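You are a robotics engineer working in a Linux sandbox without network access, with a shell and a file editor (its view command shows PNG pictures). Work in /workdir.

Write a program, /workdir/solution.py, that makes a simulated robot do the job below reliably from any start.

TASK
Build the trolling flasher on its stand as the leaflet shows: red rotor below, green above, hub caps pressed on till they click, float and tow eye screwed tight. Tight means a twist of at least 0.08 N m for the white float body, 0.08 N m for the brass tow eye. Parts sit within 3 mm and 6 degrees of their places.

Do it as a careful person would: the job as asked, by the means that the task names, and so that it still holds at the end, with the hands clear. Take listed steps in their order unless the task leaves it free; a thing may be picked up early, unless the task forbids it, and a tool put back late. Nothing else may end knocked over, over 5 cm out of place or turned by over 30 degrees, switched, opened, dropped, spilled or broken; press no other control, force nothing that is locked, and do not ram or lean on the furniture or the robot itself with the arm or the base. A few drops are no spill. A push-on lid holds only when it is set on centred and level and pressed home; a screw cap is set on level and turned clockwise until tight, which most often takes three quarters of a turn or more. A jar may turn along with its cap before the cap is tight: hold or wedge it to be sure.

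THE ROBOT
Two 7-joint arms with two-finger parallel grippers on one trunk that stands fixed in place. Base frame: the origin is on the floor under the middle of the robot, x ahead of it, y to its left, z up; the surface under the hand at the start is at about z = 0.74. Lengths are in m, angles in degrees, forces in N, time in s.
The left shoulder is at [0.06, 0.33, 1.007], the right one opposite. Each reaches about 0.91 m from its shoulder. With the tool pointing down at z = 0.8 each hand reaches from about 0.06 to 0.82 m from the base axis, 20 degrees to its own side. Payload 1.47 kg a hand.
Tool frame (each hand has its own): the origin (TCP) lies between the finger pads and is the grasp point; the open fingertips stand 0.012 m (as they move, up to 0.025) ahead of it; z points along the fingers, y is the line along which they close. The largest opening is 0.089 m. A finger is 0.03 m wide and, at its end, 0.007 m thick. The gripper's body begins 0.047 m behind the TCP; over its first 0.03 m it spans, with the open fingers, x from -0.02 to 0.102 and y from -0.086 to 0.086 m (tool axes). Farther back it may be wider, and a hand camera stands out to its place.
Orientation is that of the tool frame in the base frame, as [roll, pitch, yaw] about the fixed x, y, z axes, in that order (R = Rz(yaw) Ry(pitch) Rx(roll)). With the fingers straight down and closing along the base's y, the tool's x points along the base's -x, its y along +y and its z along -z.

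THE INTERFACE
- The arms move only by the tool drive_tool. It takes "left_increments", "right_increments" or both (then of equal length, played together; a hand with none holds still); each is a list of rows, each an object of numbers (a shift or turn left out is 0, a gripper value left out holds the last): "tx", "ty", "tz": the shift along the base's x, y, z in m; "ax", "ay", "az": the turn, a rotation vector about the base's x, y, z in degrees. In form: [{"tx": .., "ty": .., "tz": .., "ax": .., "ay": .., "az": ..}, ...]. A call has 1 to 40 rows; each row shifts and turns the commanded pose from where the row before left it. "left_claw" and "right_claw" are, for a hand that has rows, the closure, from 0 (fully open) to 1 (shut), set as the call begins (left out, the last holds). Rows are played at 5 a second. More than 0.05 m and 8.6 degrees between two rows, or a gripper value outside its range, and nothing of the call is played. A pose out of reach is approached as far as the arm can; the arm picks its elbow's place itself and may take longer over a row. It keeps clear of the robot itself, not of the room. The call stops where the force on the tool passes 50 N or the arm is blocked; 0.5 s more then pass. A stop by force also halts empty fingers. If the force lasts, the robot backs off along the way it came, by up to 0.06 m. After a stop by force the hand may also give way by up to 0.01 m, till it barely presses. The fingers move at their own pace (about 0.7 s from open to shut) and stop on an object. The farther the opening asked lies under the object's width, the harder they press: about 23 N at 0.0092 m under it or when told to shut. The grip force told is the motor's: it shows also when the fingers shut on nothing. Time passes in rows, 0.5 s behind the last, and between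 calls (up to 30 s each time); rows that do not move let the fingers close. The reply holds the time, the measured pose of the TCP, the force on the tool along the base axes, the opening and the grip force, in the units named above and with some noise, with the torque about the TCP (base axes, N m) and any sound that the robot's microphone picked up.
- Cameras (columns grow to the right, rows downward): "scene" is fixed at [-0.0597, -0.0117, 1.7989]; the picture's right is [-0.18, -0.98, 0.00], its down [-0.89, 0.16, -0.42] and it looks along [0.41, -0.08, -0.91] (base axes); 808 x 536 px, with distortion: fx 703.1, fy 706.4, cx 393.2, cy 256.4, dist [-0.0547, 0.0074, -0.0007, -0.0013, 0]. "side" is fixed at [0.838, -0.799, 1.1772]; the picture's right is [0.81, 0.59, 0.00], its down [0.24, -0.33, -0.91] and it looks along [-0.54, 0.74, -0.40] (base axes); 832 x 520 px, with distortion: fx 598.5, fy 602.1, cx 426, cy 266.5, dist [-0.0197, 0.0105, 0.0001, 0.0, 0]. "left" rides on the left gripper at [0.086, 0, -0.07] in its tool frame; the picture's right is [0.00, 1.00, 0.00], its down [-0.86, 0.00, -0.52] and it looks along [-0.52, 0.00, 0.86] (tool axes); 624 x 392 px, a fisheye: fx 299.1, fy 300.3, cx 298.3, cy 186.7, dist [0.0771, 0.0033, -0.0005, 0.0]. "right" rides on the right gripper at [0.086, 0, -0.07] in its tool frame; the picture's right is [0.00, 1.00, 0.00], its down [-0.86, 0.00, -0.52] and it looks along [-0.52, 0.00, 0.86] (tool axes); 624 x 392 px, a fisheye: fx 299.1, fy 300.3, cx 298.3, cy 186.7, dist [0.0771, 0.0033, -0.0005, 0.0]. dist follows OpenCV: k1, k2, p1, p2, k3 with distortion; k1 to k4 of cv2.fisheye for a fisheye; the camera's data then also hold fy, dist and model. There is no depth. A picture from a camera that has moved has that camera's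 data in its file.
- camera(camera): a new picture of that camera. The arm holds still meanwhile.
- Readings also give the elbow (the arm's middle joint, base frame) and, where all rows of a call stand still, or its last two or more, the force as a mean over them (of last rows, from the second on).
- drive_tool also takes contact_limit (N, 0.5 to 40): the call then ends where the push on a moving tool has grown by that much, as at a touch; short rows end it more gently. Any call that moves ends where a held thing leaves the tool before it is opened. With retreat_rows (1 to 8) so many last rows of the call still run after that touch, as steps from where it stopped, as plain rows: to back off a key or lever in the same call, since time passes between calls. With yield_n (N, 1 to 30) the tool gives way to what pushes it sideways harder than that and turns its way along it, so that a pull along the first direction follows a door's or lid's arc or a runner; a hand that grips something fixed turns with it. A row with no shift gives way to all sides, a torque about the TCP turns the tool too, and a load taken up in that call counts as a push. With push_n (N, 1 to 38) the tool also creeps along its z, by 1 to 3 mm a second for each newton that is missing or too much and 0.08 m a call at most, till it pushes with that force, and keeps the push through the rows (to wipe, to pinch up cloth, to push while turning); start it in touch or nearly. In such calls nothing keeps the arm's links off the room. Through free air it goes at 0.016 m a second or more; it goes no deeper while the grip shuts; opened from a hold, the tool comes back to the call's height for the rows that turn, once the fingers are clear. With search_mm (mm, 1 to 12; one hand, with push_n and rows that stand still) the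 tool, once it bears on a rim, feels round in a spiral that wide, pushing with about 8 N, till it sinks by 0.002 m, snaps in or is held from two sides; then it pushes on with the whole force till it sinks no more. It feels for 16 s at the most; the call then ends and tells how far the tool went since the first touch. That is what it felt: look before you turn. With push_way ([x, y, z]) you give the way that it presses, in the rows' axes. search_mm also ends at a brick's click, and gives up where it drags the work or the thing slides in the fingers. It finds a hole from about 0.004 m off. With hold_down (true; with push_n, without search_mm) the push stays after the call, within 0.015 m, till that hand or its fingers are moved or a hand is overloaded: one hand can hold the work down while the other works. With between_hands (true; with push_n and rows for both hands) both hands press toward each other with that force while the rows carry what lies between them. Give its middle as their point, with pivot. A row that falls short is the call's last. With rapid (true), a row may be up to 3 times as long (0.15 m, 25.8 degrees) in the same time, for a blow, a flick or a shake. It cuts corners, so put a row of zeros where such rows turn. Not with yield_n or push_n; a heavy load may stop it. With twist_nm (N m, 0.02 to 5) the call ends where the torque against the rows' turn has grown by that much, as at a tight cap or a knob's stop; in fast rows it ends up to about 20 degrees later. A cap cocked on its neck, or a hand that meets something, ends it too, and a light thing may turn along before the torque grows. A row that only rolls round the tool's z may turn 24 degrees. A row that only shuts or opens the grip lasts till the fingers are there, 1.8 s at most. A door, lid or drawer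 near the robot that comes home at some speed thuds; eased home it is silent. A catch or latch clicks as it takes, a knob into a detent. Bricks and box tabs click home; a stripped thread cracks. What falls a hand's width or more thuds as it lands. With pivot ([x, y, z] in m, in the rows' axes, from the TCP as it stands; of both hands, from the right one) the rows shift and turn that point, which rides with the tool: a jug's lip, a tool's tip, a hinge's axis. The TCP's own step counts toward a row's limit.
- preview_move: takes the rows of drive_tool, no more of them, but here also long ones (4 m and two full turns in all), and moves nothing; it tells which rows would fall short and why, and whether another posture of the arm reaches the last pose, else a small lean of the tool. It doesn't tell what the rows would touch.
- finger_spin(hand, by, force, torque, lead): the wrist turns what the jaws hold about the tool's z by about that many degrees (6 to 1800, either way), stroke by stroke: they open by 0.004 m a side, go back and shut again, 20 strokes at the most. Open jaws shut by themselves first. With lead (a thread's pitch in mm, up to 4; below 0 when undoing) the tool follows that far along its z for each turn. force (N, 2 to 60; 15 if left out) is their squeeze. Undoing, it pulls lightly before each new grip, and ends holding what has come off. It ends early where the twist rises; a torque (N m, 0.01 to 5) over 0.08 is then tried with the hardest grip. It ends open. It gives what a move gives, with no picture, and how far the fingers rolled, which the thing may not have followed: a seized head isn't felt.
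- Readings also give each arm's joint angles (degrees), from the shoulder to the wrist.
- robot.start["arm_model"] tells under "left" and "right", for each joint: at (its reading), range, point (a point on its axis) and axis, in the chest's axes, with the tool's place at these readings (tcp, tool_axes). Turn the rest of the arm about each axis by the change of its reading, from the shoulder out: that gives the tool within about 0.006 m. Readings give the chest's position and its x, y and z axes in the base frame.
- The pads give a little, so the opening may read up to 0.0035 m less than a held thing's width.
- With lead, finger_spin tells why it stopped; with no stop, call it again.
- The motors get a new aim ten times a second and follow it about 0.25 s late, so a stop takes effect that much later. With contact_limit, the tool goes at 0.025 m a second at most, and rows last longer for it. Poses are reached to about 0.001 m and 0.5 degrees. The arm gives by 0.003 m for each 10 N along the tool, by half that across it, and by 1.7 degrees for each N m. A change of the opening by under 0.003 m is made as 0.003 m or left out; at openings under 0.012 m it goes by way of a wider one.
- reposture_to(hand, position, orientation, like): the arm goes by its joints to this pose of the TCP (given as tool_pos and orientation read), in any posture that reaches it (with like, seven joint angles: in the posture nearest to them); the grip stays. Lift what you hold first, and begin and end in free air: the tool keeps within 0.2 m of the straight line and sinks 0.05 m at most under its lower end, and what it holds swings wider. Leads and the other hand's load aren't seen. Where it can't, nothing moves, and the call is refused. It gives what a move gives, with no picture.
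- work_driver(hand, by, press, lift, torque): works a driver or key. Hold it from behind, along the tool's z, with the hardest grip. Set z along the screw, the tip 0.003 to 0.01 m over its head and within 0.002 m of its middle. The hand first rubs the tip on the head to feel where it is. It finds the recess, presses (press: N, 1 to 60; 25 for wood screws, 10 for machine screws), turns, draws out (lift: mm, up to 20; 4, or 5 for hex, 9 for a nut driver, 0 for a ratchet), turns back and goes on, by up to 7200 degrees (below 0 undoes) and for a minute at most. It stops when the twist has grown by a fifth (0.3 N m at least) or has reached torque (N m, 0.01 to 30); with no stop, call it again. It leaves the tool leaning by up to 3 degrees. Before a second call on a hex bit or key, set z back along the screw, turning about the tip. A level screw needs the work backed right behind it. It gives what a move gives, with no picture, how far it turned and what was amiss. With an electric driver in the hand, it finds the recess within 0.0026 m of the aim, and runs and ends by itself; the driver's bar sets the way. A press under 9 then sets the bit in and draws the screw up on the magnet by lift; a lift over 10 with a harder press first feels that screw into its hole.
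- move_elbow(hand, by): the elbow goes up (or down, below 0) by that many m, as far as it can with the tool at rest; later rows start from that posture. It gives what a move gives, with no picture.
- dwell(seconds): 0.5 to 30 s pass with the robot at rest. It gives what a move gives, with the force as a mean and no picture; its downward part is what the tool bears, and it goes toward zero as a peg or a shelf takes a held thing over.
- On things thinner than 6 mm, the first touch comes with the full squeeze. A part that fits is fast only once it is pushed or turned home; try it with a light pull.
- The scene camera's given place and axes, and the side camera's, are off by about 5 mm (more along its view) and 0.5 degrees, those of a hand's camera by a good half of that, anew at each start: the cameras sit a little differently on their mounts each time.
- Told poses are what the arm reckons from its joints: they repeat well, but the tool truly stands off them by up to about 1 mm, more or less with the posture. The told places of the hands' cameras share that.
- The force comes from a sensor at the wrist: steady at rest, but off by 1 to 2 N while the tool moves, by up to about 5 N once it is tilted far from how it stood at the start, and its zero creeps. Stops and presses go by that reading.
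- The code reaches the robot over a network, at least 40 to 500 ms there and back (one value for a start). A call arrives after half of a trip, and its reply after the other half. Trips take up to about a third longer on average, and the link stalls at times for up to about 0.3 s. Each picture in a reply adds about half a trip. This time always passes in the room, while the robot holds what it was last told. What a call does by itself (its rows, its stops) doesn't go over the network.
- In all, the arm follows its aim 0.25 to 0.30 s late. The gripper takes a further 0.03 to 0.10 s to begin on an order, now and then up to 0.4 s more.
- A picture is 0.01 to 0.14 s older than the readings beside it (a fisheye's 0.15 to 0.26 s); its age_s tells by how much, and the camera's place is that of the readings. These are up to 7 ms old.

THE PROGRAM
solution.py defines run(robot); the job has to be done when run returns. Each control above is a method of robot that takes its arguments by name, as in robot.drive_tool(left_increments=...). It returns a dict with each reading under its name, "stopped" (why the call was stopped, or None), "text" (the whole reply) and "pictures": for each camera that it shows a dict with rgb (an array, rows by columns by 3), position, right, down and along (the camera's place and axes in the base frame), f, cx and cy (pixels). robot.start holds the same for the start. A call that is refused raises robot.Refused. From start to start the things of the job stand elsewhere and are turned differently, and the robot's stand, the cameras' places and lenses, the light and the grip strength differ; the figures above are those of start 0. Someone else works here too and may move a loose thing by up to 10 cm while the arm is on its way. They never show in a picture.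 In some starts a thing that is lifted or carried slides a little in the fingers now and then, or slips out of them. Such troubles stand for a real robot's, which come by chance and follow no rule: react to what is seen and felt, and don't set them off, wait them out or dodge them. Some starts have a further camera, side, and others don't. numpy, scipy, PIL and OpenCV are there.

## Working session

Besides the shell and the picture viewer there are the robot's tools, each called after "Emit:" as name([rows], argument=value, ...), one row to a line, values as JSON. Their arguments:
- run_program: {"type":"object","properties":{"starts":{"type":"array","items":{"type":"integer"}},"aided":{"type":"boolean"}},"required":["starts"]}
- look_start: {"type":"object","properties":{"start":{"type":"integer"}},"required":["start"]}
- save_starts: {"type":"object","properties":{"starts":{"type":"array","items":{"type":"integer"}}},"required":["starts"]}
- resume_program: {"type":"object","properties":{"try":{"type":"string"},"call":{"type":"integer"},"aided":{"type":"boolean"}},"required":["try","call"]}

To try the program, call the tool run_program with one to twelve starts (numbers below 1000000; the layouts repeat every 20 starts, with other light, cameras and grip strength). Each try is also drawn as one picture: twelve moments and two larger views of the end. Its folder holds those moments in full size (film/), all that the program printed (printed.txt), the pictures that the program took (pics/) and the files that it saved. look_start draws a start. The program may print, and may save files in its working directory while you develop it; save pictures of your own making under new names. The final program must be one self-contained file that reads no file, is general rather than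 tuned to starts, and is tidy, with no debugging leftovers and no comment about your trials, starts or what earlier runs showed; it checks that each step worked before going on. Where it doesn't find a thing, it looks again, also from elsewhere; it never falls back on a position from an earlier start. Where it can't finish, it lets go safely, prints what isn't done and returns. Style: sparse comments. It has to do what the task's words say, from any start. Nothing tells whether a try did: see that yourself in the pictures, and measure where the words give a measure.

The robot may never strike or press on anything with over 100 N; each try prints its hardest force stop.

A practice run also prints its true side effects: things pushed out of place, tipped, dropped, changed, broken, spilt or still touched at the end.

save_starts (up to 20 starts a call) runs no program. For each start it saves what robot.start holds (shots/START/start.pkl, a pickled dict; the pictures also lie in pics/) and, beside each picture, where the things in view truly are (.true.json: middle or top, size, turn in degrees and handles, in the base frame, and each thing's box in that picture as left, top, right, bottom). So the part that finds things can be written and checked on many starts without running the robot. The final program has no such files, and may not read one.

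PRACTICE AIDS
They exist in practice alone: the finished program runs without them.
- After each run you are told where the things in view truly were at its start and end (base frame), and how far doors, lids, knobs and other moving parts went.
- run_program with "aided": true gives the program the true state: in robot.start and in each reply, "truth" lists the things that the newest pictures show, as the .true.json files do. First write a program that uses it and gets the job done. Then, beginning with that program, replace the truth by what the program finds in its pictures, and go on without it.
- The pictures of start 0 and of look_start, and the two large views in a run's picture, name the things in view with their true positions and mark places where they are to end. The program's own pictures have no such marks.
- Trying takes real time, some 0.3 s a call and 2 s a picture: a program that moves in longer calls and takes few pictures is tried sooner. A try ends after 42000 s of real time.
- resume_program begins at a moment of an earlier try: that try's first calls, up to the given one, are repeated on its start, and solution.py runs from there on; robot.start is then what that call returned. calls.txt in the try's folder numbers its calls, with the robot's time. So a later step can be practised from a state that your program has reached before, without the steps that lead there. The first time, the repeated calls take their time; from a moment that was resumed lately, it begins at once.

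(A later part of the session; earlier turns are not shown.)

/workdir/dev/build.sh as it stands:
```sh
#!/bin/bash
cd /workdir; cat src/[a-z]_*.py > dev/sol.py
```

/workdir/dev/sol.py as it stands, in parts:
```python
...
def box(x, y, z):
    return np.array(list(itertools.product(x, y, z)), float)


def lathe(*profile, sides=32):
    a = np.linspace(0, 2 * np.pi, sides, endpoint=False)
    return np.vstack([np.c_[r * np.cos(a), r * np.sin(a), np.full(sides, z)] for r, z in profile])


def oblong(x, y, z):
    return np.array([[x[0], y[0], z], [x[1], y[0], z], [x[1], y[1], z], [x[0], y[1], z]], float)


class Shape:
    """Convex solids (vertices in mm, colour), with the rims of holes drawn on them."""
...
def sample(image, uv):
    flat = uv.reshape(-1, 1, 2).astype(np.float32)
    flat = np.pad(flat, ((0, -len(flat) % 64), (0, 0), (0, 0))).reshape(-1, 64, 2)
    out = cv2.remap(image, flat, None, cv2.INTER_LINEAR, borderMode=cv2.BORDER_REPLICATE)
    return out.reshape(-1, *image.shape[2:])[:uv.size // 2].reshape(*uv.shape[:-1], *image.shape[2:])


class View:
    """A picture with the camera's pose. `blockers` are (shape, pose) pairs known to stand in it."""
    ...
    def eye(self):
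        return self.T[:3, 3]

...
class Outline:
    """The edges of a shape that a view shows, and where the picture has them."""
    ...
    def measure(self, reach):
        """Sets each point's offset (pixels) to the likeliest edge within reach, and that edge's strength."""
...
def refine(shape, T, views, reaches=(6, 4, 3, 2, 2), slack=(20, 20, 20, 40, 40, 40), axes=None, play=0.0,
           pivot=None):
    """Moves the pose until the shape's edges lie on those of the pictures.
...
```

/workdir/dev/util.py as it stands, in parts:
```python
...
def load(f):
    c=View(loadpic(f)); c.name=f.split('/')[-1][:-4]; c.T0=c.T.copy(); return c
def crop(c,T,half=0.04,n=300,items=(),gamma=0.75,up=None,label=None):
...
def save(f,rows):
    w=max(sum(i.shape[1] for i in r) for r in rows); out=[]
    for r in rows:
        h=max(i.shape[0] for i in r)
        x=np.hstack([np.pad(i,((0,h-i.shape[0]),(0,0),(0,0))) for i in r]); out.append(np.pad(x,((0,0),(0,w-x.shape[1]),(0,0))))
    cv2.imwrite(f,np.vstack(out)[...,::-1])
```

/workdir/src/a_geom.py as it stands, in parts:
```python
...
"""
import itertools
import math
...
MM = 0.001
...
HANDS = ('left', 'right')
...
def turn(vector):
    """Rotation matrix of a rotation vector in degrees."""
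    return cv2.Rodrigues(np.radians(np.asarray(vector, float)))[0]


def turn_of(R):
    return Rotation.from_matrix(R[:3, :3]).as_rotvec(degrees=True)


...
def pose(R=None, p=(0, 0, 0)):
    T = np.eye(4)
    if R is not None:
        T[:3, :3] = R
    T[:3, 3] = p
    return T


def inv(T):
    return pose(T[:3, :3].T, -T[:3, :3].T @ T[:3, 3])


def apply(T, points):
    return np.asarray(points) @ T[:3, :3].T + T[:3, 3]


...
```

Emit:
run_program(starts=[10,11,12,13,14,15,16,17,18,19], aided=true)

```text
start 10: the program ran to its end; ended at 19 s after 21 calls; force stops 0; side effects: none; picture: runs/006_start10/film.png
truly, at the start (base frame, m): rigging stand middle [0.342, 0.011, 0.756], turned 180.0 degrees; yellow keel weight middle [0.419, 0.103, 0.783], turned 12.0 degrees; pink spacer bead middle [0.29, 0.252, 0.758], turned -171.0 degrees; pink spacer bead middle [0.336, 0.195, 0.758], turned -163.0 degrees; pink spacer bead middle [0.31, -0.155, 0.758], turned -90.0 degrees; red rotor hub middle [0.385, 0.399, 0.764], turned 43.0 degrees; red leaf vane middle [0.503, 0.477, 0.753], turned 26.0 degrees; red leaf vane middle [0.471, 0.309, 0.766], turned -6.0 degrees; red leaf vane middle [0.465, 0.247, 0.766], turned -6.0 degrees; red leaf vane middle [0.458, 0.185, 0.766], turned -6.0 degrees; green rotor hub middle [0.289, -0.39, 0.761], turned -77.0 degrees; green leaf vane middle [0.457, -0.157, 0.766], turned 0.0 degrees; green leaf vane middle [0.457, -0.219, 0.766], turned 0.0 degrees; green leaf vane middle [0.457, -0.281, 0.766], turned 0.0 degrees; green leaf vane middle [0.457, -0.343, 0.766], turned 0.0 degrees; red hub cap middle [0.353, 0.304, 0.757], turned -96.0 degrees
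truly, at the end (base frame, m): rigging stand middle [0.342, 0.011, 0.756], turned 180.0 degrees; yellow keel weight middle [0.419, 0.103, 0.783], turned 12.0 degrees; pink spacer bead middle [0.29, 0.252, 0.758], turned -171.0 degrees; pink spacer bead middle [0.336, 0.195, 0.758], turned -163.0 degrees; pink spacer bead middle [0.31, -0.155, 0.758], turned -90.0 degrees; red rotor hub middle [0.385, 0.399, 0.764], turned 43.0 degrees; red leaf vane middle [0.503, 0.477, 0.753], turned 26.0 degrees; red leaf vane middle [0.471, 0.309, 0.766], turned -6.0 degrees; red leaf vane middle [0.465, 0.247, 0.766], turned -6.0 degrees; red leaf vane middle [0.458, 0.185, 0.766], turned -6.0 degrees; green rotor hub middle [0.289, -0.39, 0.761], turned -77.0 degrees; green leaf vane middle [0.457, -0.157, 0.766], turned 0.0 degrees; green leaf vane middle [0.457, -0.219, 0.766], turned 0.0 degrees; green leaf vane middle [0.457, -0.281, 0.766], turned 0.0 degrees; green leaf vane middle [0.457, -0.343, 0.766], turned 0.0 degrees; red hub cap middle [0.353, 0.304, 0.757], turned -96.0 degrees
cpu 1 calls 21

start 11: the program ran to its end; ended at 20 s after 21 calls; force stops 0; side effects: none; picture: runs/006_start11/film.png
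truly, at the start (base frame, m): rigging stand middle [0.418, 0.061, 0.756], turned -90.0 degrees; yellow keel weight middle [0.453, 0.186, 0.783], turned -53.0 degrees; pink spacer bead middle [0.458, 0.456, 0.758], turned -51.0 degrees; pink spacer bead middle [0.391, 0.156, 0.746], turned -55.0 degrees; pink spacer bead middle [0.329, -0.085, 0.758], turned -125.0 degrees; red rotor hub middle [0.32, 0.339, 0.761], turned -90.0 degrees; red leaf vane middle [0.561, 0.504, 0.753], turned 9.0 degrees; red leaf vane middle [0.516, 0.361, 0.766], turned -4.0 degrees; red leaf vane middle [0.511, 0.299, 0.766], turned -4.0 degrees; red leaf vane middle [0.506, 0.238, 0.766], turned -4.0 degrees; green rotor hub middle [0.309, -0.287, 0.76], turned -26.0 degrees; green leaf vane middle [0.507, -0.107, 0.766], turned 0.0 degrees; green leaf vane middle [0.507, -0.169, 0.766], turned 0.0 degrees; green leaf vane middle [0.507, -0.231, 0.766], turned 0.0 degrees; green leaf vane middle [0.383, -0.347, 0.752], turned -97.0 degrees; red hub cap middle [0.398, 0.353, 0.757], turned -94.0 degrees
truly, at the end (base frame, m): rigging stand middle [0.418, 0.061, 0.756], turned -90.0 degrees; yellow keel weight middle [0.453, 0.186, 0.783], turned -53.0 degrees; pink spacer bead middle [0.458, 0.456, 0.758], turned -51.0 degrees; pink spacer bead middle [0.391, 0.156, 0.746], turned -55.0 degrees; pink spacer bead middle [0.329, -0.085, 0.758], turned -125.0 degrees; red rotor hub middle [0.32, 0.339, 0.761], turned -90.0 degrees; red leaf vane middle [0.561, 0.504, 0.753], turned 9.0 degrees; red leaf vane middle [0.516, 0.361, 0.766], turned -4.0 degrees; red leaf vane middle [0.511, 0.299, 0.766], turned -4.0 degrees; red leaf vane middle [0.506, 0.238, 0.766], turned -4.0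 degrees; green rotor hub middle [0.309, -0.287, 0.76], turned -26.0 degrees; green leaf vane middle [0.507, -0.107, 0.766], turned 0.0 degrees; green leaf vane middle [0.507, -0.169, 0.766], turned 0.0 degrees; green leaf vane middle [0.507, -0.231, 0.766], turned 0.0 degrees; green leaf vane middle [0.383, -0.347, 0.752], turned -97.0 degrees; red hub cap middle [0.398, 0.353, 0.757], turned -94.0 degrees
cpu 1 calls 21

start 12: the program ran to its end; ended at 22 s after 21 calls; force stops 0; side effects: none; picture: runs/006_start12/film.png
truly, at the start (base frame, m): rigging stand middle [0.42, 0.07, 0.756], turned -71.0 degrees; yellow keel weight middle [0.407, 0.142, 0.754], turned -167.0 degrees; pink spacer bead middle [0.331, 0.33, 0.758], turned 149.0 degrees; pink spacer bead middle [0.434, 0.232, 0.758], turned 156.0 degrees; pink spacer bead middle [0.435, -0.163, 0.758], turned 12.0 degrees; red rotor hub middle [0.367, 0.463, 0.764], turned 28.0 degrees; red leaf vane middle [0.459, 0.462, 0.762], turned 54.0 degrees; red leaf vane middle [0.506, 0.371, 0.766], turned 0.0 degrees; red leaf vane middle [0.506, 0.309, 0.766], turned 0.0 degrees; red leaf vane middle [0.506, 0.247, 0.766], turned 0.0 degrees; green rotor hub middle [0.327, -0.338, 0.762], turned -78.0 degrees; green leaf vane middle [0.309, -0.08, 0.75], turned 97.0 degrees; green leaf vane middle [0.507, -0.169, 0.766], turned 0.0 degrees; green leaf vane middle [0.469, -0.258, 0.764], turned -144.0 degrees; green leaf vane middle [0.301, -0.249, 0.752], turned 169.0 degrees; red hub cap middle [0.39, 0.354, 0.757], turned -90.0 degrees
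truly, at the end (base frame, m): rigging stand middle [0.42, 0.07, 0.756], turned -71.0 degrees; yellow keel weight middle [0.407, 0.142, 0.754], turned -167.0 degrees; pink spacer bead middle [0.331, 0.33, 0.758], turned 149.0 degrees; pink spacer bead middle [0.434, 0.232, 0.758], turned 156.0 degrees; pink spacer bead middle [0.435, -0.163, 0.758], turned 12.0 degrees; red rotor hub middle [0.367, 0.463, 0.764], turned 28.0 degrees; red leaf vane middle [0.459, 0.462, 0.762], turned 54.0 degrees; red leaf vane middle [0.506, 0.371, 0.766], turned 0.0 degrees; red leaf vane middle [0.506, 0.309, 0.766], turned 0.0 degrees; red leaf vane middle [0.506, 0.247, 0.766], turned 0.0 degrees; green rotor hub middle [0.327, -0.338, 0.762], turned -78.0 degrees; green leaf vane middle [0.309, -0.08, 0.75], turned 97.0 degrees; green leaf vane middle [0.507, -0.169, 0.766], turned 0.0 degrees; green leaf vane middle [0.469, -0.258, 0.764], turned -144.0 degrees; green leaf vane middle [0.301, -0.249, 0.752], turned 169.0 degrees; red hub cap middle [0.39, 0.354, 0.757], turned -90.0 degrees
cpu 1 calls 21

start 13: the program ran to its end; ended at 19 s after 21 calls; force stops 0; side effects: none; picture: runs/006_start13/film.png
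truly, at the start (base frame, m): rigging stand middle [0.455, -0.002, 0.756], turned -90.0 degrees; yellow keel weight middle [0.353, 0.078, 0.783], turned -49.0 degrees; pink spacer bead middle [0.424, 0.39, 0.746], turned 8.0 degrees; pink spacer bead middle [0.31, 0.145, 0.758], turned -90.0 degrees; pink spacer bead middle [0.31, -0.205, 0.758], turned -90.0 degrees; red rotor hub middle [0.267, 0.211, 0.762], turned -12.0 degrees; red leaf vane middle [0.456, 0.333, 0.766], turned 0.0 degrees; red leaf vane middle [0.456, 0.271, 0.766], turned 0.0 degrees; red leaf vane middle [0.457, 0.209, 0.766], turned 0.0 degrees; red leaf vane middle [0.458, 0.101, 0.75], turned -3.0 degrees; green rotor hub middle [0.256, -0.441, 0.759], turned 45.0 degrees; green leaf vane middle [0.457, -0.207, 0.766], turned 0.0 degrees; green leaf vane middle [0.457, -0.269, 0.766], turned 0.0 degrees; green leaf vane middle [0.509, -0.365, 0.765], turned -175.0 degrees; green leaf vane middle [0.343, -0.4, 0.762], turned -89.0 degrees; red hub cap middle [0.34, 0.254, 0.757], turned -90.0 degrees
truly, at the end (base frame, m): rigging stand middle [0.455, -0.002, 0.756], turned -90.0 degrees; yellow keel weight middle [0.353, 0.078, 0.783], turned -49.0 degrees; pink spacer bead middle [0.424, 0.39, 0.746], turned 8.0 degrees; pink spacer bead middle [0.31, 0.145, 0.758], turned -90.0 degrees; pink spacer bead middle [0.31, -0.205, 0.758], turned -90.0 degrees; red rotor hub middle [0.267, 0.211, 0.762], turned -12.0 degrees; red leaf vane middle [0.456, 0.333, 0.766], turned 0.0 degrees; red leaf vane middle [0.456, 0.271, 0.766], turned 0.0 degrees; red leaf vane middle [0.457, 0.209, 0.766], turned 0.0 degrees; red leaf vane middle [0.458, 0.101, 0.75], turned -3.0 degrees; green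 rotor hub middle [0.256, -0.441, 0.759], turned 45.0 degrees; green leaf vane middle [0.457, -0.207, 0.766], turned 0.0 degrees; green leaf vane middle [0.457, -0.269, 0.766], turned 0.0 degrees; green leaf vane middle [0.509, -0.365, 0.765], turned -175.0 degrees; green leaf vane middle [0.343, -0.4, 0.762], turned -89.0 degrees; red hub cap middle [0.34, 0.254, 0.757], turned -90.0 degrees
cpu 1 calls 21

start 14: the program ran to its end; ended at 21 s after 21 calls; force stops 0; side effects: none; picture: runs/006_start14/film.png
truly, at the start (base frame, m): rigging stand middle [0.548, 0.025, 0.756], turned 163.0 degrees; yellow keel weight middle [0.49, 0.136, 0.783], turned 146.0 degrees; pink spacer bead middle [0.466, 0.433, 0.746], turned 142.0 degrees; pink spacer bead middle [0.447, 0.105, 0.746], turned -55.0 degrees; pink spacer bead middle [0.389, -0.14, 0.758], turned -5.0 degrees; red rotor hub middle [0.362, 0.35, 0.761], turned -76.0 degrees; red leaf vane middle [0.558, 0.474, 0.75], turned 96.0 degrees; red leaf vane middle [0.556, 0.321, 0.766], turned 0.0 degrees; red leaf vane middle [0.361, 0.243, 0.75], turned 63.0 degrees; red leaf vane middle [0.557, 0.197, 0.766], turned 0.0 degrees; green rotor hub middle [0.356, -0.365, 0.759], turned -158.0 degrees; green leaf vane middle [0.544, -0.151, 0.766], turned 5.0 degrees; green leaf vane middle [0.55, -0.213, 0.766], turned 5.0 degrees; green leaf vane middle [0.324, -0.283, 0.75], turned -173.0 degrees; green leaf vane middle [0.543, -0.331, 0.765], turned -97.0 degrees; red hub cap middle [0.44, 0.304, 0.757], turned -90.0 degrees
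truly, at the end (base frame, m): rigging stand middle [0.548, 0.025, 0.756], turned 163.0 degrees; yellow keel weight middle [0.49, 0.136, 0.783], turned 146.0 degrees; pink spacer bead middle [0.466, 0.433, 0.746], turned 142.0 degrees; pink spacer bead middle [0.447, 0.105, 0.746], turned -55.0 degrees; pink spacer bead middle [0.389, -0.14, 0.758], turned -5.0 degrees; red rotor hub middle [0.362, 0.35, 0.761], turned -76.0 degrees; red leaf vane middle [0.558, 0.474, 0.75], turned 96.0 degrees; red leaf vane middle [0.556, 0.321, 0.766], turned 0.0 degrees; red leaf vane middle [0.361, 0.243, 0.75], turned 63.0 degrees; red leaf vane middle [0.557, 0.197, 0.766], turned 0.0 degrees; green rotor hub middle [0.356, -0.365, 0.759], turned -158.0 degrees; green leaf vane middle [0.544, -0.151, 0.766], turned 5.0 degrees; green leaf vane middle [0.55, -0.213, 0.766], turned 5.0 degrees; green leaf vane middle [0.324, -0.283, 0.75], turned -173.0 degrees; green leaf vane middle [0.543, -0.331, 0.765], turned -97.0 degrees; red hub cap middle [0.44, 0.304, 0.757], turned -90.0 degrees
cpu 1 calls 21

start 15: the program ran to its end; ended at 22 s after 21 calls; force stops 0; side effects: none; picture: runs/006_start15/film.png
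truly, at the start (base frame, m): rigging stand middle [0.435, 0.057, 0.756], turned 34.0 degrees; yellow keel weight middle [0.357, 0.211, 0.795], turned -105.0 degrees; pink spacer bead middle [0.298, 0.298, 0.758], turned -104.0 degrees; pink spacer bead middle [0.393, 0.191, 0.746], turned -167.0 degrees; pink spacer bead middle [0.285, -0.082, 0.758], turned -2.0 degrees; red rotor hub middle [0.327, 0.436, 0.764], turned 13.0 degrees; red leaf vane middle [0.52, 0.452, 0.75], turned -91.0 degrees; red leaf vane middle [0.457, 0.371, 0.766], turned 0.0 degrees; red leaf vane middle [0.457, 0.309, 0.766], turned 0.0 degrees; red leaf vane middle [0.457, 0.247, 0.766], turned 0.0 degrees; green rotor hub middle [0.27, -0.322, 0.763], turned -175.0 degrees; green leaf vane middle [0.452, -0.084, 0.762], turned 92.0 degrees; green leaf vane middle [0.457, -0.169, 0.766], turned 0.0 degrees; green leaf vane middle [0.457, -0.231, 0.766], turned 0.0 degrees; green leaf vane middle [0.457, -0.293, 0.766], turned 0.0 degrees; red hub cap middle [0.34, 0.354, 0.757], turned -90.0 degrees
truly, at the end (base frame, m): rigging stand middle [0.435, 0.057, 0.756], turned 34.0 degrees; yellow keel weight middle [0.357, 0.211, 0.795], turned -105.0 degrees; pink spacer bead middle [0.298, 0.298, 0.758], turned -104.0 degrees; pink spacer bead middle [0.393, 0.191, 0.746], turned -167.0 degrees; pink spacer bead middle [0.285, -0.082, 0.758], turned -2.0 degrees; red rotor hub middle [0.327, 0.436, 0.764], turned 13.0 degrees; red leaf vane middle [0.52, 0.452, 0.75], turned -91.0 degrees; red leaf vane middle [0.457, 0.371, 0.766], turned 0.0 degrees; red leaf vane middle [0.457, 0.309, 0.766], turned 0.0 degrees; red leaf vane middle [0.457, 0.247, 0.766], turned 0.0 degrees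; green rotor hub middle [0.27, -0.322, 0.763], turned -175.0 degrees; green leaf vane middle [0.452, -0.084, 0.762], turned 92.0 degrees; green leaf vane middle [0.457, -0.169, 0.766], turned 0.0 degrees; green leaf vane middle [0.457, -0.231, 0.766], turned 0.0 degrees; green leaf vane middle [0.457, -0.293, 0.766], turned 0.0 degrees; red hub cap middle [0.34, 0.354, 0.757], turned -90.0 degrees
cpu 1 calls 21

start 16: the program ran to its end; ended at 25 s after 21 calls; force stops 0; side effects: none; picture: runs/006_start16/film.png
truly, at the start (base frame, m): rigging stand middle [0.545, -0.014, 0.756], turned 31.0 degrees; yellow keel weight middle [0.509, 0.122, 0.783], turned -160.0 degrees; pink spacer bead middle [0.543, 0.377, 0.758], turned -7.0 degrees; pink spacer bead middle [0.41, 0.127, 0.746], turned 169.0 degrees; pink spacer bead middle [0.41, -0.155, 0.758], turned -90.0 degrees; red rotor hub middle [0.393, 0.383, 0.764], turned 143.0 degrees; red leaf vane middle [0.489, 0.404, 0.762], turned 86.0 degrees; red leaf vane middle [0.556, 0.321, 0.766], turned 0.0 degrees; red leaf vane middle [0.6, 0.465, 0.75], turned -1.0 degrees; red leaf vane middle [0.488, 0.199, 0.758], turned 96.0 degrees; green rotor hub middle [0.422, -0.366, 0.764], turned 17.0 degrees; green leaf vane middle [0.557, -0.157, 0.766], turned 0.0 degrees; green leaf vane middle [0.485, -0.267, 0.762], turned 104.0 degrees; green leaf vane middle [0.557, -0.281, 0.766], turned 0.0 degrees; green leaf vane middle [0.533, -0.39, 0.752], turned -107.0 degrees; red hub cap middle [0.44, 0.304, 0.757], turned -90.0 degrees
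truly, at the end (base frame, m): rigging stand middle [0.545, -0.014, 0.756], turned 31.0 degrees; yellow keel weight middle [0.509, 0.122, 0.783], turned -160.0 degrees; pink spacer bead middle [0.543, 0.377, 0.758], turned -7.0 degrees; pink spacer bead middle [0.41, 0.127, 0.746], turned 169.0 degrees; pink spacer bead middle [0.41, -0.155, 0.758], turned -90.0 degrees; red rotor hub middle [0.393, 0.383, 0.764], turned 143.0 degrees; red leaf vane middle [0.489, 0.404, 0.762], turned 86.0 degrees; red leaf vane middle [0.556, 0.321, 0.766], turned 0.0 degrees; red leaf vane middle [0.6, 0.465, 0.75], turned -1.0 degrees; red leaf vane middle [0.488, 0.199, 0.758], turned 96.0 degrees; green rotor hub middle [0.422, -0.366, 0.764], turned 17.0 degrees; green leaf vane middle [0.557, -0.157, 0.766], turned 0.0 degrees; green leaf vane middle [0.485, -0.267, 0.762], turned 104.0 degrees; green leaf vane middle [0.557, -0.281, 0.766], turned 0.0 degrees; green leaf vane middle [0.533, -0.39, 0.752], turned -107.0 degrees; red hub cap middle [0.44, 0.304, 0.757], turned -90.0 degrees
cpu 1 calls 21

start 17: the program ran to its end; ended at 26 s after 21 calls; force stops 0; side effects: none; picture: runs/006_start17/film.png
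truly, at the start (base frame, m): rigging stand middle [0.448, 0.006, 0.756], turned 46.0 degrees; yellow keel weight middle [0.46, 0.126, 0.783], turned -100.0 degrees; pink spacer bead middle [0.404, 0.209, 0.758], turned 82.0 degrees; pink spacer bead middle [0.425, 0.129, 0.746], turned 51.0 degrees; pink spacer bead middle [0.44, -0.211, 0.758], turned -48.0 degrees; red rotor hub middle [0.404, 0.391, 0.764], turned 162.0 degrees; red leaf vane middle [0.563, 0.432, 0.75], turned -16.0 degrees; red leaf vane middle [0.556, 0.321, 0.766], turned 0.0 degrees; red leaf vane middle [0.556, 0.259, 0.766], turned 0.0 degrees; red leaf vane middle [0.557, 0.197, 0.766], turned 0.0 degrees; green rotor hub middle [0.445, -0.373, 0.764], turned -160.0 degrees; green leaf vane middle [0.557, -0.157, 0.766], turned 0.0 degrees; green leaf vane middle [0.574, -0.257, 0.759], turned -18.0 degrees; green leaf vane middle [0.348, -0.361, 0.745], turned 126.0 degrees; green leaf vane middle [0.557, -0.343, 0.766], turned 0.0 degrees; red hub cap middle [0.44, 0.304, 0.757], turned -90.0 degrees
truly, at the end (base frame, m): rigging stand middle [0.448, 0.006, 0.756], turned 46.0 degrees; yellow keel weight middle [0.46, 0.126, 0.783], turned -100.0 degrees; pink spacer bead middle [0.404, 0.209, 0.758], turned 82.0 degrees; pink spacer bead middle [0.425, 0.129, 0.746], turned 51.0 degrees; pink spacer bead middle [0.44, -0.211, 0.758], turned -48.0 degrees; red rotor hub middle [0.404, 0.391, 0.764], turned 162.0 degrees; red leaf vane middle [0.563, 0.432, 0.75], turned -16.0 degrees; red leaf vane middle [0.556, 0.321, 0.766], turned 0.0 degrees; red leaf vane middle [0.556, 0.259, 0.766], turned 0.0 degrees; red leaf vane middle [0.557, 0.197, 0.766], turned 0.0 degrees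; green rotor hub middle [0.445, -0.373, 0.764], turned -160.0 degrees; green leaf vane middle [0.557, -0.157, 0.766], turned 0.0 degrees; green leaf vane middle [0.574, -0.257, 0.759], turned -18.0 degrees; green leaf vane middle [0.348, -0.361, 0.745], turned 126.0 degrees; green leaf vane middle [0.557, -0.343, 0.766], turned 0.0 degrees; red hub cap middle [0.44, 0.304, 0.757], turned -90.0 degrees
cpu 1 calls 21

start 18: the program ran to its end; ended at 19 s after 21 calls; force stops 0; side effects: none; picture: runs/006_start18/film.png
truly, at the start (base frame, m): rigging stand middle [0.435, 0.055, 0.756], turned 36.0 degrees; yellow keel weight middle [0.416, 0.173, 0.783], turned 24.0 degrees; pink spacer bead middle [0.362, 0.509, 0.746], turned -159.0 degrees; pink spacer bead middle [0.469, 0.178, 0.746], turned -164.0 degrees; pink spacer bead middle [0.336, -0.098, 0.758], turned 122.0 degrees; red rotor hub middle [0.39, 0.428, 0.764], turned -90.0 degrees; red leaf vane middle [0.435, 0.528, 0.75], turned 109.0 degrees; red leaf vane middle [0.506, 0.371, 0.766], turned 0.0 degrees; red leaf vane middle [0.506, 0.309, 0.766], turned 0.0 degrees; red leaf vane middle [0.43, 0.254, 0.758], turned 74.0 degrees; green rotor hub middle [0.288, -0.245, 0.752], turned -30.0 degrees; green leaf vane middle [0.507, -0.107, 0.766], turned 0.0 degrees; green leaf vane middle [0.507, -0.169, 0.766], turned 0.0 degrees; green leaf vane middle [0.507, -0.231, 0.766], turned 0.0 degrees; green leaf vane middle [0.494, -0.356, 0.754], turned -134.0 degrees; red hub cap middle [0.39, 0.354, 0.757], turned -90.0 degrees
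truly, at the end (base frame, m): rigging stand middle [0.435, 0.055, 0.756], turned 36.0 degrees; yellow keel weight middle [0.416, 0.173, 0.783], turned 24.0 degrees; pink spacer bead middle [0.362, 0.509, 0.746], turned -159.0 degrees; pink spacer bead middle [0.469, 0.178, 0.746], turned -164.0 degrees; pink spacer bead middle [0.336, -0.098, 0.758], turned 122.0 degrees; red rotor hub middle [0.39, 0.428, 0.764], turned -90.0 degrees; red leaf vane middle [0.435, 0.528, 0.75], turned 109.0 degrees; red leaf vane middle [0.506, 0.371, 0.766], turned 0.0 degrees; red leaf vane middle [0.506, 0.309, 0.766], turned 0.0 degrees; red leaf vane middle [0.43, 0.254, 0.758], turned 74.0 degrees; green rotor hub middle [0.288, -0.245, 0.752], turned -30.0 degrees; green leaf vane middle [0.507, -0.107, 0.766], turned 0.0 degrees; green leaf vane middle [0.507, -0.169, 0.766], turned 0.0 degrees; green leaf vane middle [0.507, -0.231, 0.766], turned 0.0 degrees; green leaf vane middle [0.494, -0.356, 0.754], turned -134.0 degrees; red hub cap middle [0.39, 0.354, 0.757], turned -90.0 degrees
cpu 1 calls 21

start 19: the program ran to its end; ended at 26 s after 21 calls; force stops 0; side effects: none; picture: runs/006_start19/film.png
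truly, at the start (base frame, m): rigging stand middle [0.415, 0.058, 0.756], turned 42.0 degrees; yellow keel weight middle [0.36, 0.26, 0.797], turned -90.0 degrees; pink spacer bead middle [0.398, 0.479, 0.746], turned 91.0 degrees; pink spacer bead middle [0.33, 0.195, 0.747], turned -175.0 degrees; pink spacer bead middle [0.31, -0.105, 0.758], turned -90.0 degrees; red rotor hub middle [0.333, 0.46, 0.764], turned 173.0 degrees; red leaf vane middle [0.522, 0.495, 0.752], turned 53.0 degrees; red leaf vane middle [0.456, 0.371, 0.766], turned 0.0 degrees; red leaf vane middle [0.456, 0.309, 0.766], turned 0.0 degrees; red leaf vane middle [0.456, 0.247, 0.766], turned 0.0 degrees; green rotor hub middle [0.249, -0.232, 0.758], turned 135.0 degrees; green leaf vane middle [0.267, -0.124, 0.751], turned 91.0 degrees; green leaf vane middle [0.445, -0.154, 0.772], turned -175.0 degrees; green leaf vane middle [0.429, -0.271, 0.765], turned -122.0 degrees; green leaf vane middle [0.244, -0.346, 0.75], turned -176.0 degrees; red hub cap middle [0.34, 0.354, 0.757], turned -90.0 degrees
truly, at the end (base frame, m): rigging stand middle [0.415, 0.058, 0.756], turned 42.0 degrees; yellow keel weight middle [0.36, 0.26, 0.797], turned -90.0 degrees; pink spacer bead middle [0.398, 0.479, 0.746], turned 91.0 degrees; pink spacer bead middle [0.33, 0.195, 0.747], turned -175.0 degrees; pink spacer bead middle [0.31, -0.105, 0.758], turned -90.0 degrees; red rotor hub middle [0.333, 0.46, 0.764], turned 173.0 degrees; red leaf vane middle [0.522, 0.495, 0.752], turned 53.0 degrees; red leaf vane middle [0.456, 0.371, 0.766], turned 0.0 degrees; red leaf vane middle [0.456, 0.309, 0.766], turned 0.0 degrees; red leaf vane middle [0.456, 0.247, 0.766], turned 0.0 degrees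; green rotor hub middle [0.249, -0.232, 0.758], turned 135.0 degrees; green leaf vane middle [0.267, -0.124, 0.751], turned 91.0 degrees; green leaf vane middle [0.445, -0.154, 0.772], turned -175.0 degrees; green leaf vane middle [0.429, -0.271, 0.765], turned -122.0 degrees; green leaf vane middle [0.244, -0.346, 0.75], turned -176.0 degrees; red hub cap middle [0.34, 0.354, 0.757], turned -90.0 degrees
cpu 1 calls 21
```

```bash
cd /workdir; grep -h -E "asked|odd" -B1 runs/005_start{0,3,7}/notes.txt runs/006_start14/notes.txt | cut -c1-170; grep -h -E "mid|odd" runs/00[56]_*/notes.txt | cut -c1-110; ls runs/005_start0/pics | tr '\n' ' '
cat > tmp/m.py <<'EOF'
import sys; sys.path.insert(0,'dev')
from util import *
r=sys.argv[1]
F=sorted(glob.glob(f'{r}/pics/*left.png'))[1:]+sorted(glob.glob(f'{r}/pics/*right.png'))[1:]
I=[cv2.resize(cv2.imread(f)[...,::-1],None,fx=0.8,fy=0.8,interpolation=cv2.INTER_AREA) for f in F]
save('tmp/a.png',[[I[k] for k in ks] for ks in ((0,3,4),(1,2,5),(6,9,10),(7,8,11))])
EOF
python tmp/m.py runs/005_start8
```

```text
[1 t4 c0] None [-5.3, -32.9, -0.3, 151.0, 1.9, 46.8, -6.4] [-68.1, -26.1, 32.8, 121.7, 13.9, 81.0, 139.7]
[1 t4 c0] left asked [ -5.2  -32.75  -0.21 150.87   1.75  46.96  -6.43]
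[2 t8 c0] None [-5.2, -32.9, -0.2, 151.0, 1.8, 46.9, -6.5] [-12.1, -31.5, -0.3, 150.0, 3.9, 46.7, -14.4]
[2 t8 c0] right asked [-12.06 -31.25  -0.46 149.78   4.07  46.88 -14.88]
--
[1 t3 c0] None [-4.8, -32.8, -0.8, 150.9, 1.6, 46.9, -6.3] [101.6, -41.0, -69.4, 120.4, -38.7, 79.5, -133.6]
[1 t3 c0] left asked [ -5.16 -32.7   -0.21 150.84   1.74  46.94  -6.39]
[2 t7 c0] None [-4.7, -32.8, -0.8, 150.9, 1.5, 47.0, -6.3] [-11.6, -31.3, -1.0, 149.9, 3.8, 46.8, -14.8]
[2 t7 c0] right asked [-12.1  -31.28  -0.46 149.78   4.06  46.9  -14.89]
--
[1 t4 c0] None [-6.4, -32.6, 0.8, 150.7, 2.7, 47.1, -7.0] [75.6, -37.1, -67.9, 122.4, -35.1, 76.3, -158.2]
[1 t4 c0] left asked [ -5.18 -32.77  -0.21 150.85   1.75  47.    -6.42]
[2 t8 c0] None [-6.3, -32.7, 0.8, 150.8, 2.7, 47.0, -7.2] [-11.4, -31.1, -1.1, 149.8, 3.6, 46.8, -14.6]
[2 t8 c0] right asked [-12.1  -31.33  -0.46 149.79   4.05  46.94 -14.89]
--
[1 t4 c0] None [-5.3, -33.1, -0.1, 151.1, 1.6, 46.8, -6.1] [-86.8, 37.1, 105.0, 111.4, -36.0, 81.6, -152.1]
[1 t4 c0] left asked [ -5.17 -32.75  -0.21 150.85   1.75  46.97  -6.41]
[2 t8 c0] None [-5.2, -32.9, -0.1, 151.1, 1.6, 46.7, -6.2] [-11.7, -31.3, -0.7, 149.8, 3.6, 46.8, -14.4]
[2 t8 c0] right asked [-12.1  -31.31  -0.47 149.81   4.07  46.92 -14.92]
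[3 t8 c1] mid [ 0.41 -0.08  0.  ] [[0.34, 0.204, 0.757]] [[0.43, -0.062, 0.756]]
[3 t7 c0] mid [0.39 0.14 0.  ] [[0.34, 0.404, 0.757]] [[0.407, 0.09, 0.756]]
[3 t7 c1] odd [ 0.56 -0.2   0.  ]
[3 t7 c1] mid [0.47 0.05 0.  ] [[0.49, 0.354, 0.757]] [[0.574, 0.037, 0.756]]
[3 t7 c0] mid [0.38 0.   0.  ] [[0.34, 0.354, 0.757]] [[0.337, 0.042, 0.756]]
[3 t7 c1] mid [ 0.5  -0.01  0.  ] [[0.44, 0.254, 0.757]] [[0.506, -0.059, 0.756]]
[3 t7 c0] mid [0.48 0.12 0.  ] [[0.44, 0.304, 0.757]] [[0.516, -0.001, 0.756]]
[3 t7 c0] mid [ 0.39 -0.03  0.  ] [[0.34, 0.304, 0.757]] [[0.338, -0.014, 0.756]]
[3 t8 c1] mid [ 0.4 -0.   0. ] [[0.34, 0.254, 0.757]] [[0.42, -0.02, 0.756]]
[3 t7 c1] odd [ 0.36 -0.21  0.  ]
[3 t7 c1] mid [0.47 0.05 0.  ] [[0.44, 0.404, 0.757]] [[0.447, 0.083, 0.756]]
[3 t7 c1] mid [0.54 0.03 0.  ] [[0.49, 0.354, 0.757]] [[0.492, 0.014, 0.756]]
[3 t7 c0] mid [ 0.38 -0.04  0.  ] [[0.353, 0.304, 0.757]] [[0.342, 0.011, 0.756]]
[3 t7 c0] mid [0.45 0.   0.  ] [[0.398, 0.353, 0.757]] [[0.418, 0.061, 0.756]]
[3 t7 c1] mid [ 0.38 -0.11  0.  ] [[0.39, 0.354, 0.757]] [[0.42, 0.07, 0.756]]
[3 t7 c0] mid [ 0.4  -0.09  0.  ] [[0.34, 0.254, 0.757]] [[0.455, -0.002, 0.756]]
[3 t8 c0] mid [0.49 0.01 0.  ] [[0.44, 0.304, 0.757]] [[0.548, 0.025, 0.756]]
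[3 t7 c0] mid [0.38 0.   0.  ] [[0.34, 0.354, 0.757]] [[0.435, 0.057, 0.756]]
[3 t7 c0] mid [0.5  0.02 0.  ] [[0.44, 0.304, 0.757]] [[0.545, -0.014, 0.756]]
[3 t7 c0] mid [0.5  0.03 0.  ] [[0.44, 0.304, 0.757]] [[0.448, 0.006, 0.756]]
[3 t7 c0] mid [0.42 0.08 0.  ] [[0.39, 0.354, 0.757]] [[0.435, 0.055, 0.756]]
[3 t7 c0] odd [ 0.41 -0.21  0.  ]
[3 t7 c0] mid [0.47 0.05 0.  ] [[0.34, 0.354, 0.757]] [[0.415, 0.058, 0.756]]
000_left.json 000_left.png 000_right.json 000_right.png 000_scene.json 000_scene.png 000_side.json 000_side.png 004_scene.json 004_scene.png 006_left.json 006_left.png 007_right.json 007_right.png 009_left.json 009_left.png 011_right.json 011_right.png 013_left.json 013_left.png 014_right.json 014_right.png 017_left.json 017_left.png 018_right.json 018_right.png 020_left.json 020_left.png 021_right.json 021_right.png 024_left.json 024_left.png 025_right.json 025_right.png 
```

View /workdir/tmp/a.png

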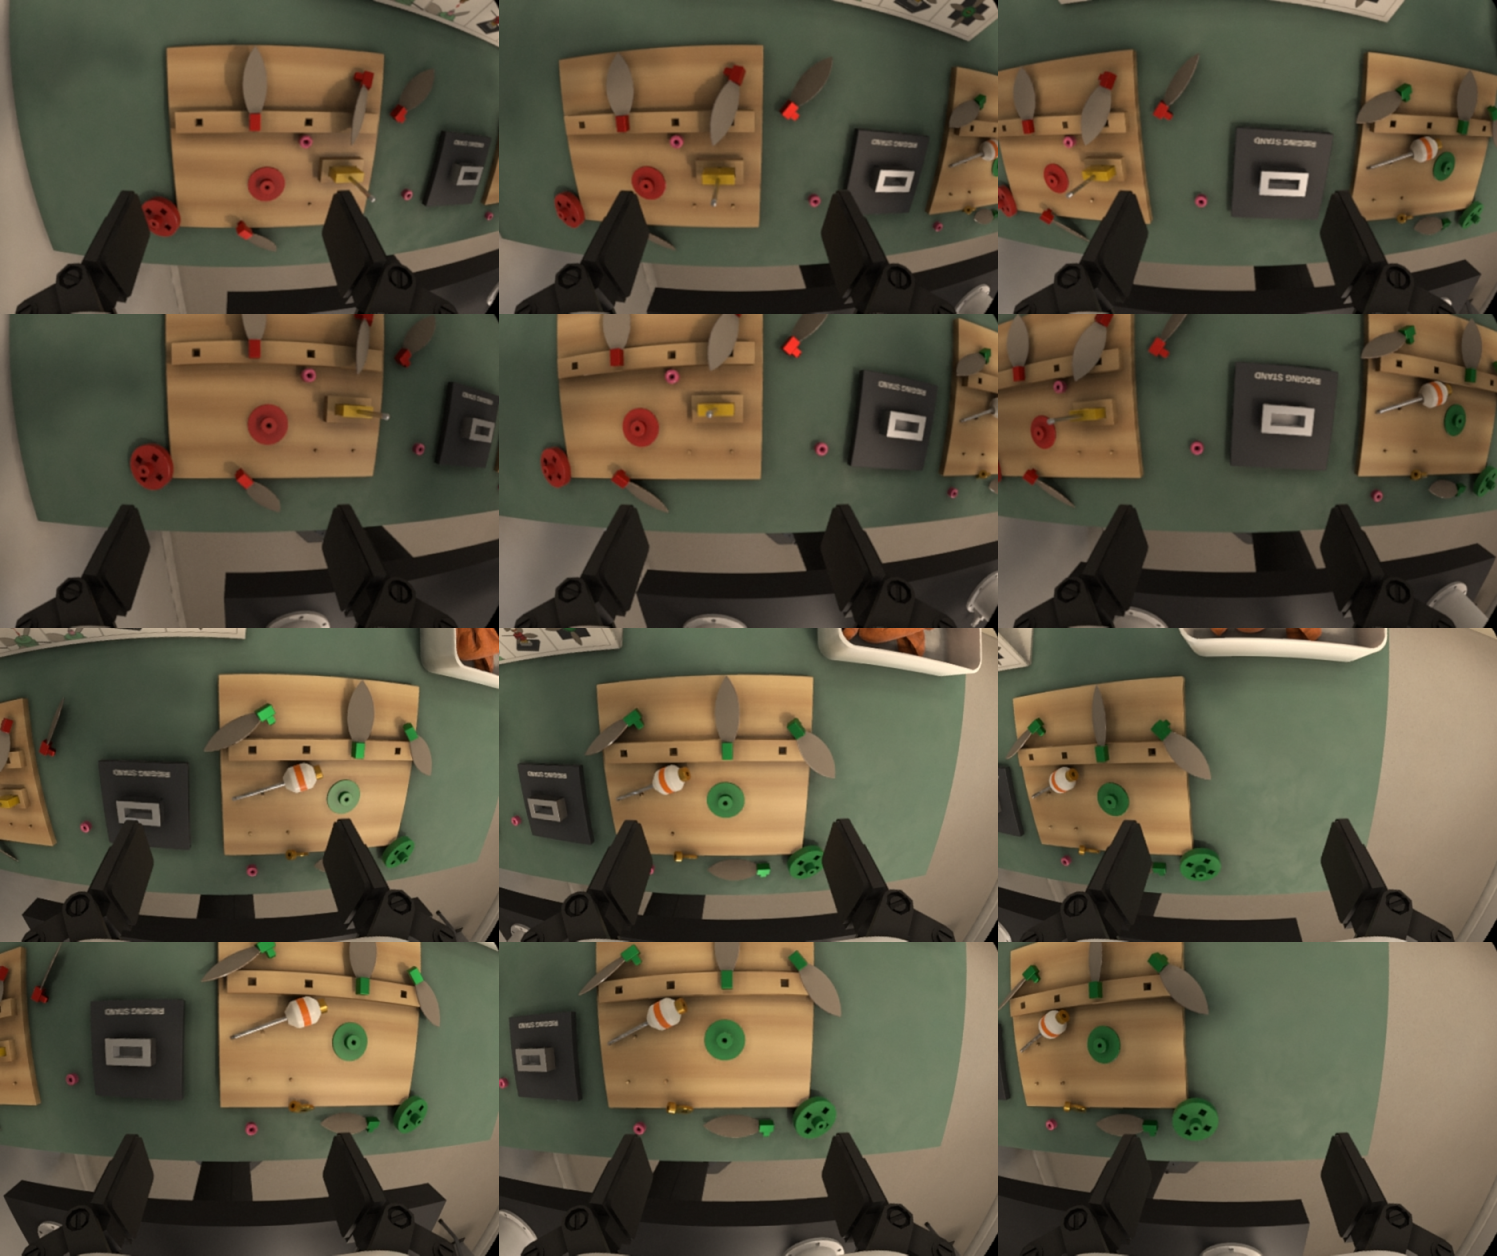

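```bash
cd /workdir
cat > src/c_parts.py <<'EOF'
RED, GREEN, PINK, YELLOW, BRASS, ORANGE, PALE, DARK, WOOD, MAT, HOLE = range(11)
HOLE_RADIUS = 17 * MM


def vane_shape(colour):
    x = np.array([11, 16, 23, 31, 40, 49, 58, 67, 75, 82.0])
    w = np.array([6.8, 9.65, 12.5, 14.4, 15.3, 14.9, 13.15, 10.1, 5.6, 0.3])
    leaf = np.vstack([np.c_[x, side * w, np.full(len(x), z)] for side in (-1, 1) for z in (-0.5, 0.5)])
    leaf = leaf @ turn(X * (30 if colour == RED else -30)).T + [0, 0, 5.5]
    peg = np.vstack([box((-4, 4), (-4, 4), (-9, 0)), oblong((-3, 3), (-3, 3), -10)])
    return Shape([(box((-7.5, 11), (-6, 6), (0, 11)), colour), (peg, colour), (leaf, PALE)])


def hub_shape(colour):
    holes = [(oblong((12.9, 21.1), (-4.1, 4.1), 11.5) @ turn(Z * 90 * k).T, Z) for k in range(4)]
    return Shape([(lathe((28, 0), (28, 11.5), sides=64), colour), (lathe((7.5, 11.5), (7.5, 24)), colour)],
                 holes + [(lathe((2.8, 24), sides=16), Z)], spacing=2)


def cap_shape(colour):
    return Shape([(lathe((23.5, 0), (23.5, 2), sides=64), colour), (lathe((8.7, 2), (8.7, 10)), colour)],
                 [(lathe((2.7, 10), sides=16), Z)], spacing=2)


def eye_shape():
    outline = ((6.4, 7.6), (13, 14.9), (11.7, 26.1), (7.2, 29.7))
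    plate = np.array([(side * w, y, z) for w, z in outline for side in (-1, 1) for y in (-2, 2)])
    holes = [(lathe((3.6, 2), sides=16) @ turn(X * side * -90).T + [0, 0, 21.5], side * Y) for side in (-1, 1)]
    return Shape([(lathe((7, 0), (7, 8)), BRASS), (plate, BRASS)], holes)


def finger_tip(opening):
    """How far (mm) the fingertips stand ahead of the tool's origin."""
    return math.sqrt(55 ** 2 - (opening / 2 - 8.98) ** 2) - 30.04


@functools.lru_cache(64)
def finger_shape(opening):
    tip, solids = finger_tip(opening), []
    for side in (-1, 1):
        a, b, c, d = side * (opening / 2 + np.array([0, 2.4, 7.2, 14]))
        plate = np.vstack([box((-15, 15), (b, c), (tip - 40, tip - 1.5)), box((-13.5, 13.5), (b, c), (tip,))])
        solids += [(box((-14.7, 14.7), (a, b), (tip - 39, tip - 1.2)), DARK), (plate, DARK),
                   (box((-7, 7), (c, d), (tip - 40, tip - 11)), DARK)]
    return Shape(solids)


BEAD = Shape([(lathe((7.5, 0), (7.5, 12)), PINK)], [(lathe((3.2, 12), sides=16), Z), (lathe((3.2, 0), sides=16), -Z)])
KEEL = Shape([(box((-18, 18), (-6, 6), (0, 32)), YELLOW), (lathe((2.5, 32), (2.5, 86), (1.7, 87), sides=16), PALE)])
FLOAT = Shape([(lathe((8, 0), (8, 7.4)), BRASS), (lathe((8.3, 7.4), (15, 15), (15, 21)), PALE),
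               (lathe((15, 21), (15, 29)), ORANGE), (lathe((15, 29), (15, 35), (7.3, 44)), PALE),
               (lathe((2.5, 44), (2.5, 110), (1.7, 111), sides=16), PALE)])
EYE = eye_shape()
STAND = Shape([(box((-60, 60), (-60, 60), (0, 14)), DARK), (box((-28, 28), (-15, 15), (14, 33)), PALE)],
              [(oblong((-18.5, 18.5), (-6.5, 6.5), 33), Z)], spacing=3)
TRAY = Shape([(box((-117.5, 117.5), (-132.5, 132.5), (0, 12)), WOOD), (box((18.5, 43), (-122.7, 122.7), (12, 24)), WOOD)],
             spacing=5)


EOF
sed -i 's/^import itertools/import functools\nimport itertools/' src/a_geom.py; dev/build.sh
cat >> dev/util.py <<'EOF'
def readlog(run):
    out=[]
    with open(run+'/log.pkl','rb') as f:
        while True:
            try: out.append(pickle.load(f))
            except EOFError: break
    F=sorted(glob.glob(run+'/pics/*.png')); P={}
    for f in F:
        n,c=f.split('/')[-1][:-4].split('_',1); P.setdefault(c,[]).append(f)
    for name,args,reply,t in out:
        if isinstance(reply,dict):
            for c,d in reply.get('pictures',{}).items():
                if P.get(c): d['file']=P[c].pop(0)
    return out
def withrgb(d):
    d=dict(d); d['rgb']=cv2.imread(d['file'])[...,::-1].copy(); return d
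def toolpose(r,h): return pose(Rotation.from_euler('xyz',r[h+'_orientation'],degrees=True).as_matrix(),r[h+'_tool_pos'])
def surveyrun(s): return glob.glob(f'/workdir/runs/00[56]_start{s}')[0]
def surveydata(s):
    L=readlog(surveyrun(s)); out={h:[] for h in HANDS}; truth={}
    for name,args,r,t in L:
        if 'left_tool_pos' in r: last=r
        for h in HANDS:
            if h in r.get('pictures',{}): out[h].append((withrgb(r['pictures'][h]),toolpose(last,h),last[h+'_opening']))
        for th in r.get('truth',[]): truth[th['name'],tuple(th['centre'])]=th
    return out,list(truth.values())
EOF
cat > tmp/c1.py <<'EOF'
import sys; sys.path.insert(0,'dev')
from util import *
MOUNT=pose(Rotation.from_euler('xyz',[-31.14,0,90],degrees=True).as_matrix(),[0.0863,0,-0.0705])
rows=[];A=[]
for s in range(20):
    D,truth=surveydata(s)
    if s==0: print(len(truth),sorted(set(t['name'] for t in truth)))
    for h in HANDS:
        M=[inv(T)@View(p).T for p,T,o in D[h]]
        if s<2: print(np.array([np.r_[m[:3,3]/MM,turn_of(m@inv(MOUNT))] for m in M[:3]]).ravel(),[o for _,_,o in D[h]][:3])
        p=dict(D[h][0][0]); p['rgb']=np.mean([d[0]['rgb'] for d in D[h][1:]],0); v=View(p); v.T=MOUNT.copy()
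        sh=finger_shape(88.8); t=time.time()
        l=Outline(v,sh,np.eye(4)); k=l.outer&(l.points[:,2]>-0.021)
        best=max(((sample(v.signal[...,0],l.uv[k]+[a,b]+1.5*l.across[k])-sample(v.signal[...,0],l.uv[k]+[a,b]-1.5*l.across[k])).clip(-5,15).mean(),a,b) for a in range(-18,19,2) for b in range(-18,19,2))
        T=pose(None,MOUNT[:3,:3]@[best[1],best[2],0]*0.11/300)
        T,_=refine(sh,T,[v],(4,3,3,2,2,1.5),slack=(2.5,2.5,2.5,.3,.3,.3),pivot=MOUNT[:3,3])
        l=Outline(v,sh,T); l.measure(1.5); w=l.strength*l.weight*l.outer
        A.append(np.r_[(apply(T,MOUNT[:3,3])-MOUNT[:3,3])/MM,turn_of(T),best,np.sqrt((w*l.offset**2).sum()/w.sum()),w.sum()/(l.weight*l.outer).sum(),time.time()-t])
        if s in(0,7,13): 
            v.rgb=v.rgb.astype(np.uint8); rows.append([crop(v,[0,sg*0.047,0],0.03,260,[(sh,T)],0.5) for sg in(-1,1)])
A=np.array(A); print(A[:12],A.mean(0),A.std(0),A.min(0),A.max(0),sep='\n')
save('tmp/a.png',[sum(rows[:3],[]),sum(rows[3:],[])])
EOF
python tmp/c1.py
```

```text
16 ['green leaf vane', 'green rotor hub', 'pink spacer bead', 'red hub cap', 'red leaf vane', 'red rotor hub', 'rigging stand', 'yellow keel weight']
[ 87.4   -0.   -70.3   -0.03   0.    -0.01  85.04  -0.3  -70.49  -0.    -0.05  -0.06  86.16  -0.1  -70.81  -0.    -0.06  -0.06] [0.0889, 0.0889, 0.0889]
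[ 86.82   0.85 -70.75   0.07  -0.04  -0.03  85.8    0.17 -70.6    0.06   0.04  -0.01  86.44  -0.74 -71.24   0.02  -0.05  -0.03] [0.0889, 0.0889, 0.0889]
[ 87.08  -0.6  -70.45   0.01  -0.03   0.02  85.72   0.35 -70.31   0.01   0.06   0.06  85.87   0.43 -70.48  -0.06   0.01   0.04] [0.0888, 0.0888, 0.0888]
[ 86.6   -0.1  -70.7    0.06  -0.03  -0.    85.84   0.09 -70.6   -0.04   0.11   0.04  86.07   0.07 -70.62  -0.02  -0.05   0.07] [0.0888, 0.0888, 0.0888]
[[  0.11  -1.85  -0.23   0.08  -0.01   0.03  14.18  -6.     0.     0.69   0.75   0.09]
 [  0.4   -0.1    1.31   0.07  -0.19  -0.04  14.92   0.    -2.     0.5    0.77   0.09]
 [  3.53  -1.06   2.34   0.02  -0.13   0.03  11.25  -4.   -12.     0.66   0.58   0.09]
 [  2.26   1.31   2.56  -0.24  -0.13   0.08   8.15   4.   -10.     0.64   0.54   0.09]
 [ -0.91   1.81   1.27  -0.13  -0.07   0.14  11.49   4.     0.     0.69   0.62   0.09]
 [ -0.77   0.     0.76   0.19  -0.01  -0.04  14.8    0.     0.     0.42   0.76   0.09]
 [ -1.45  -4.53  -1.7   -0.09   0.     0.03   7.54 -12.     4.     0.95   0.34   0.09]
 [  3.32  -0.13   0.86   0.15  -0.11   0.06   9.55  -2.   -10.     0.78   0.71   0.09]
 [  0.02  -0.12  -0.08   0.09  -0.04   0.08  10.02   0.     2.     0.49   0.57   0.09]
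 [  2.15   1.37   0.92   0.11  -0.01  -0.18  14.3    4.    -6.     0.7    0.77   0.09]
 [ -2.85  -0.61   0.13  -0.    -0.05   0.06  10.22  -2.     6.     0.97   0.74   0.09]
 [ -2.8    0.42  -0.04  -0.07  -0.1    0.08  12.02   0.     8.     0.36   0.76   0.09]]
[ 0.35  0.16  0.49  0.02 -0.07  0.04 10.8   0.05 -1.45  0.62  0.61  0.09]
[2.47 1.92 1.49 0.15 0.05 0.11 2.29 5.13 7.87 0.15 0.13 0.  ]
[ -3.81  -4.53  -2.97  -0.35  -0.2   -0.19   7.54 -12.   -18.     0.36   0.34   0.09]
[ 5.34  3.7   3.88  0.39  0.06  0.36 14.92 10.   14.    0.97  0.81  0.09]
```

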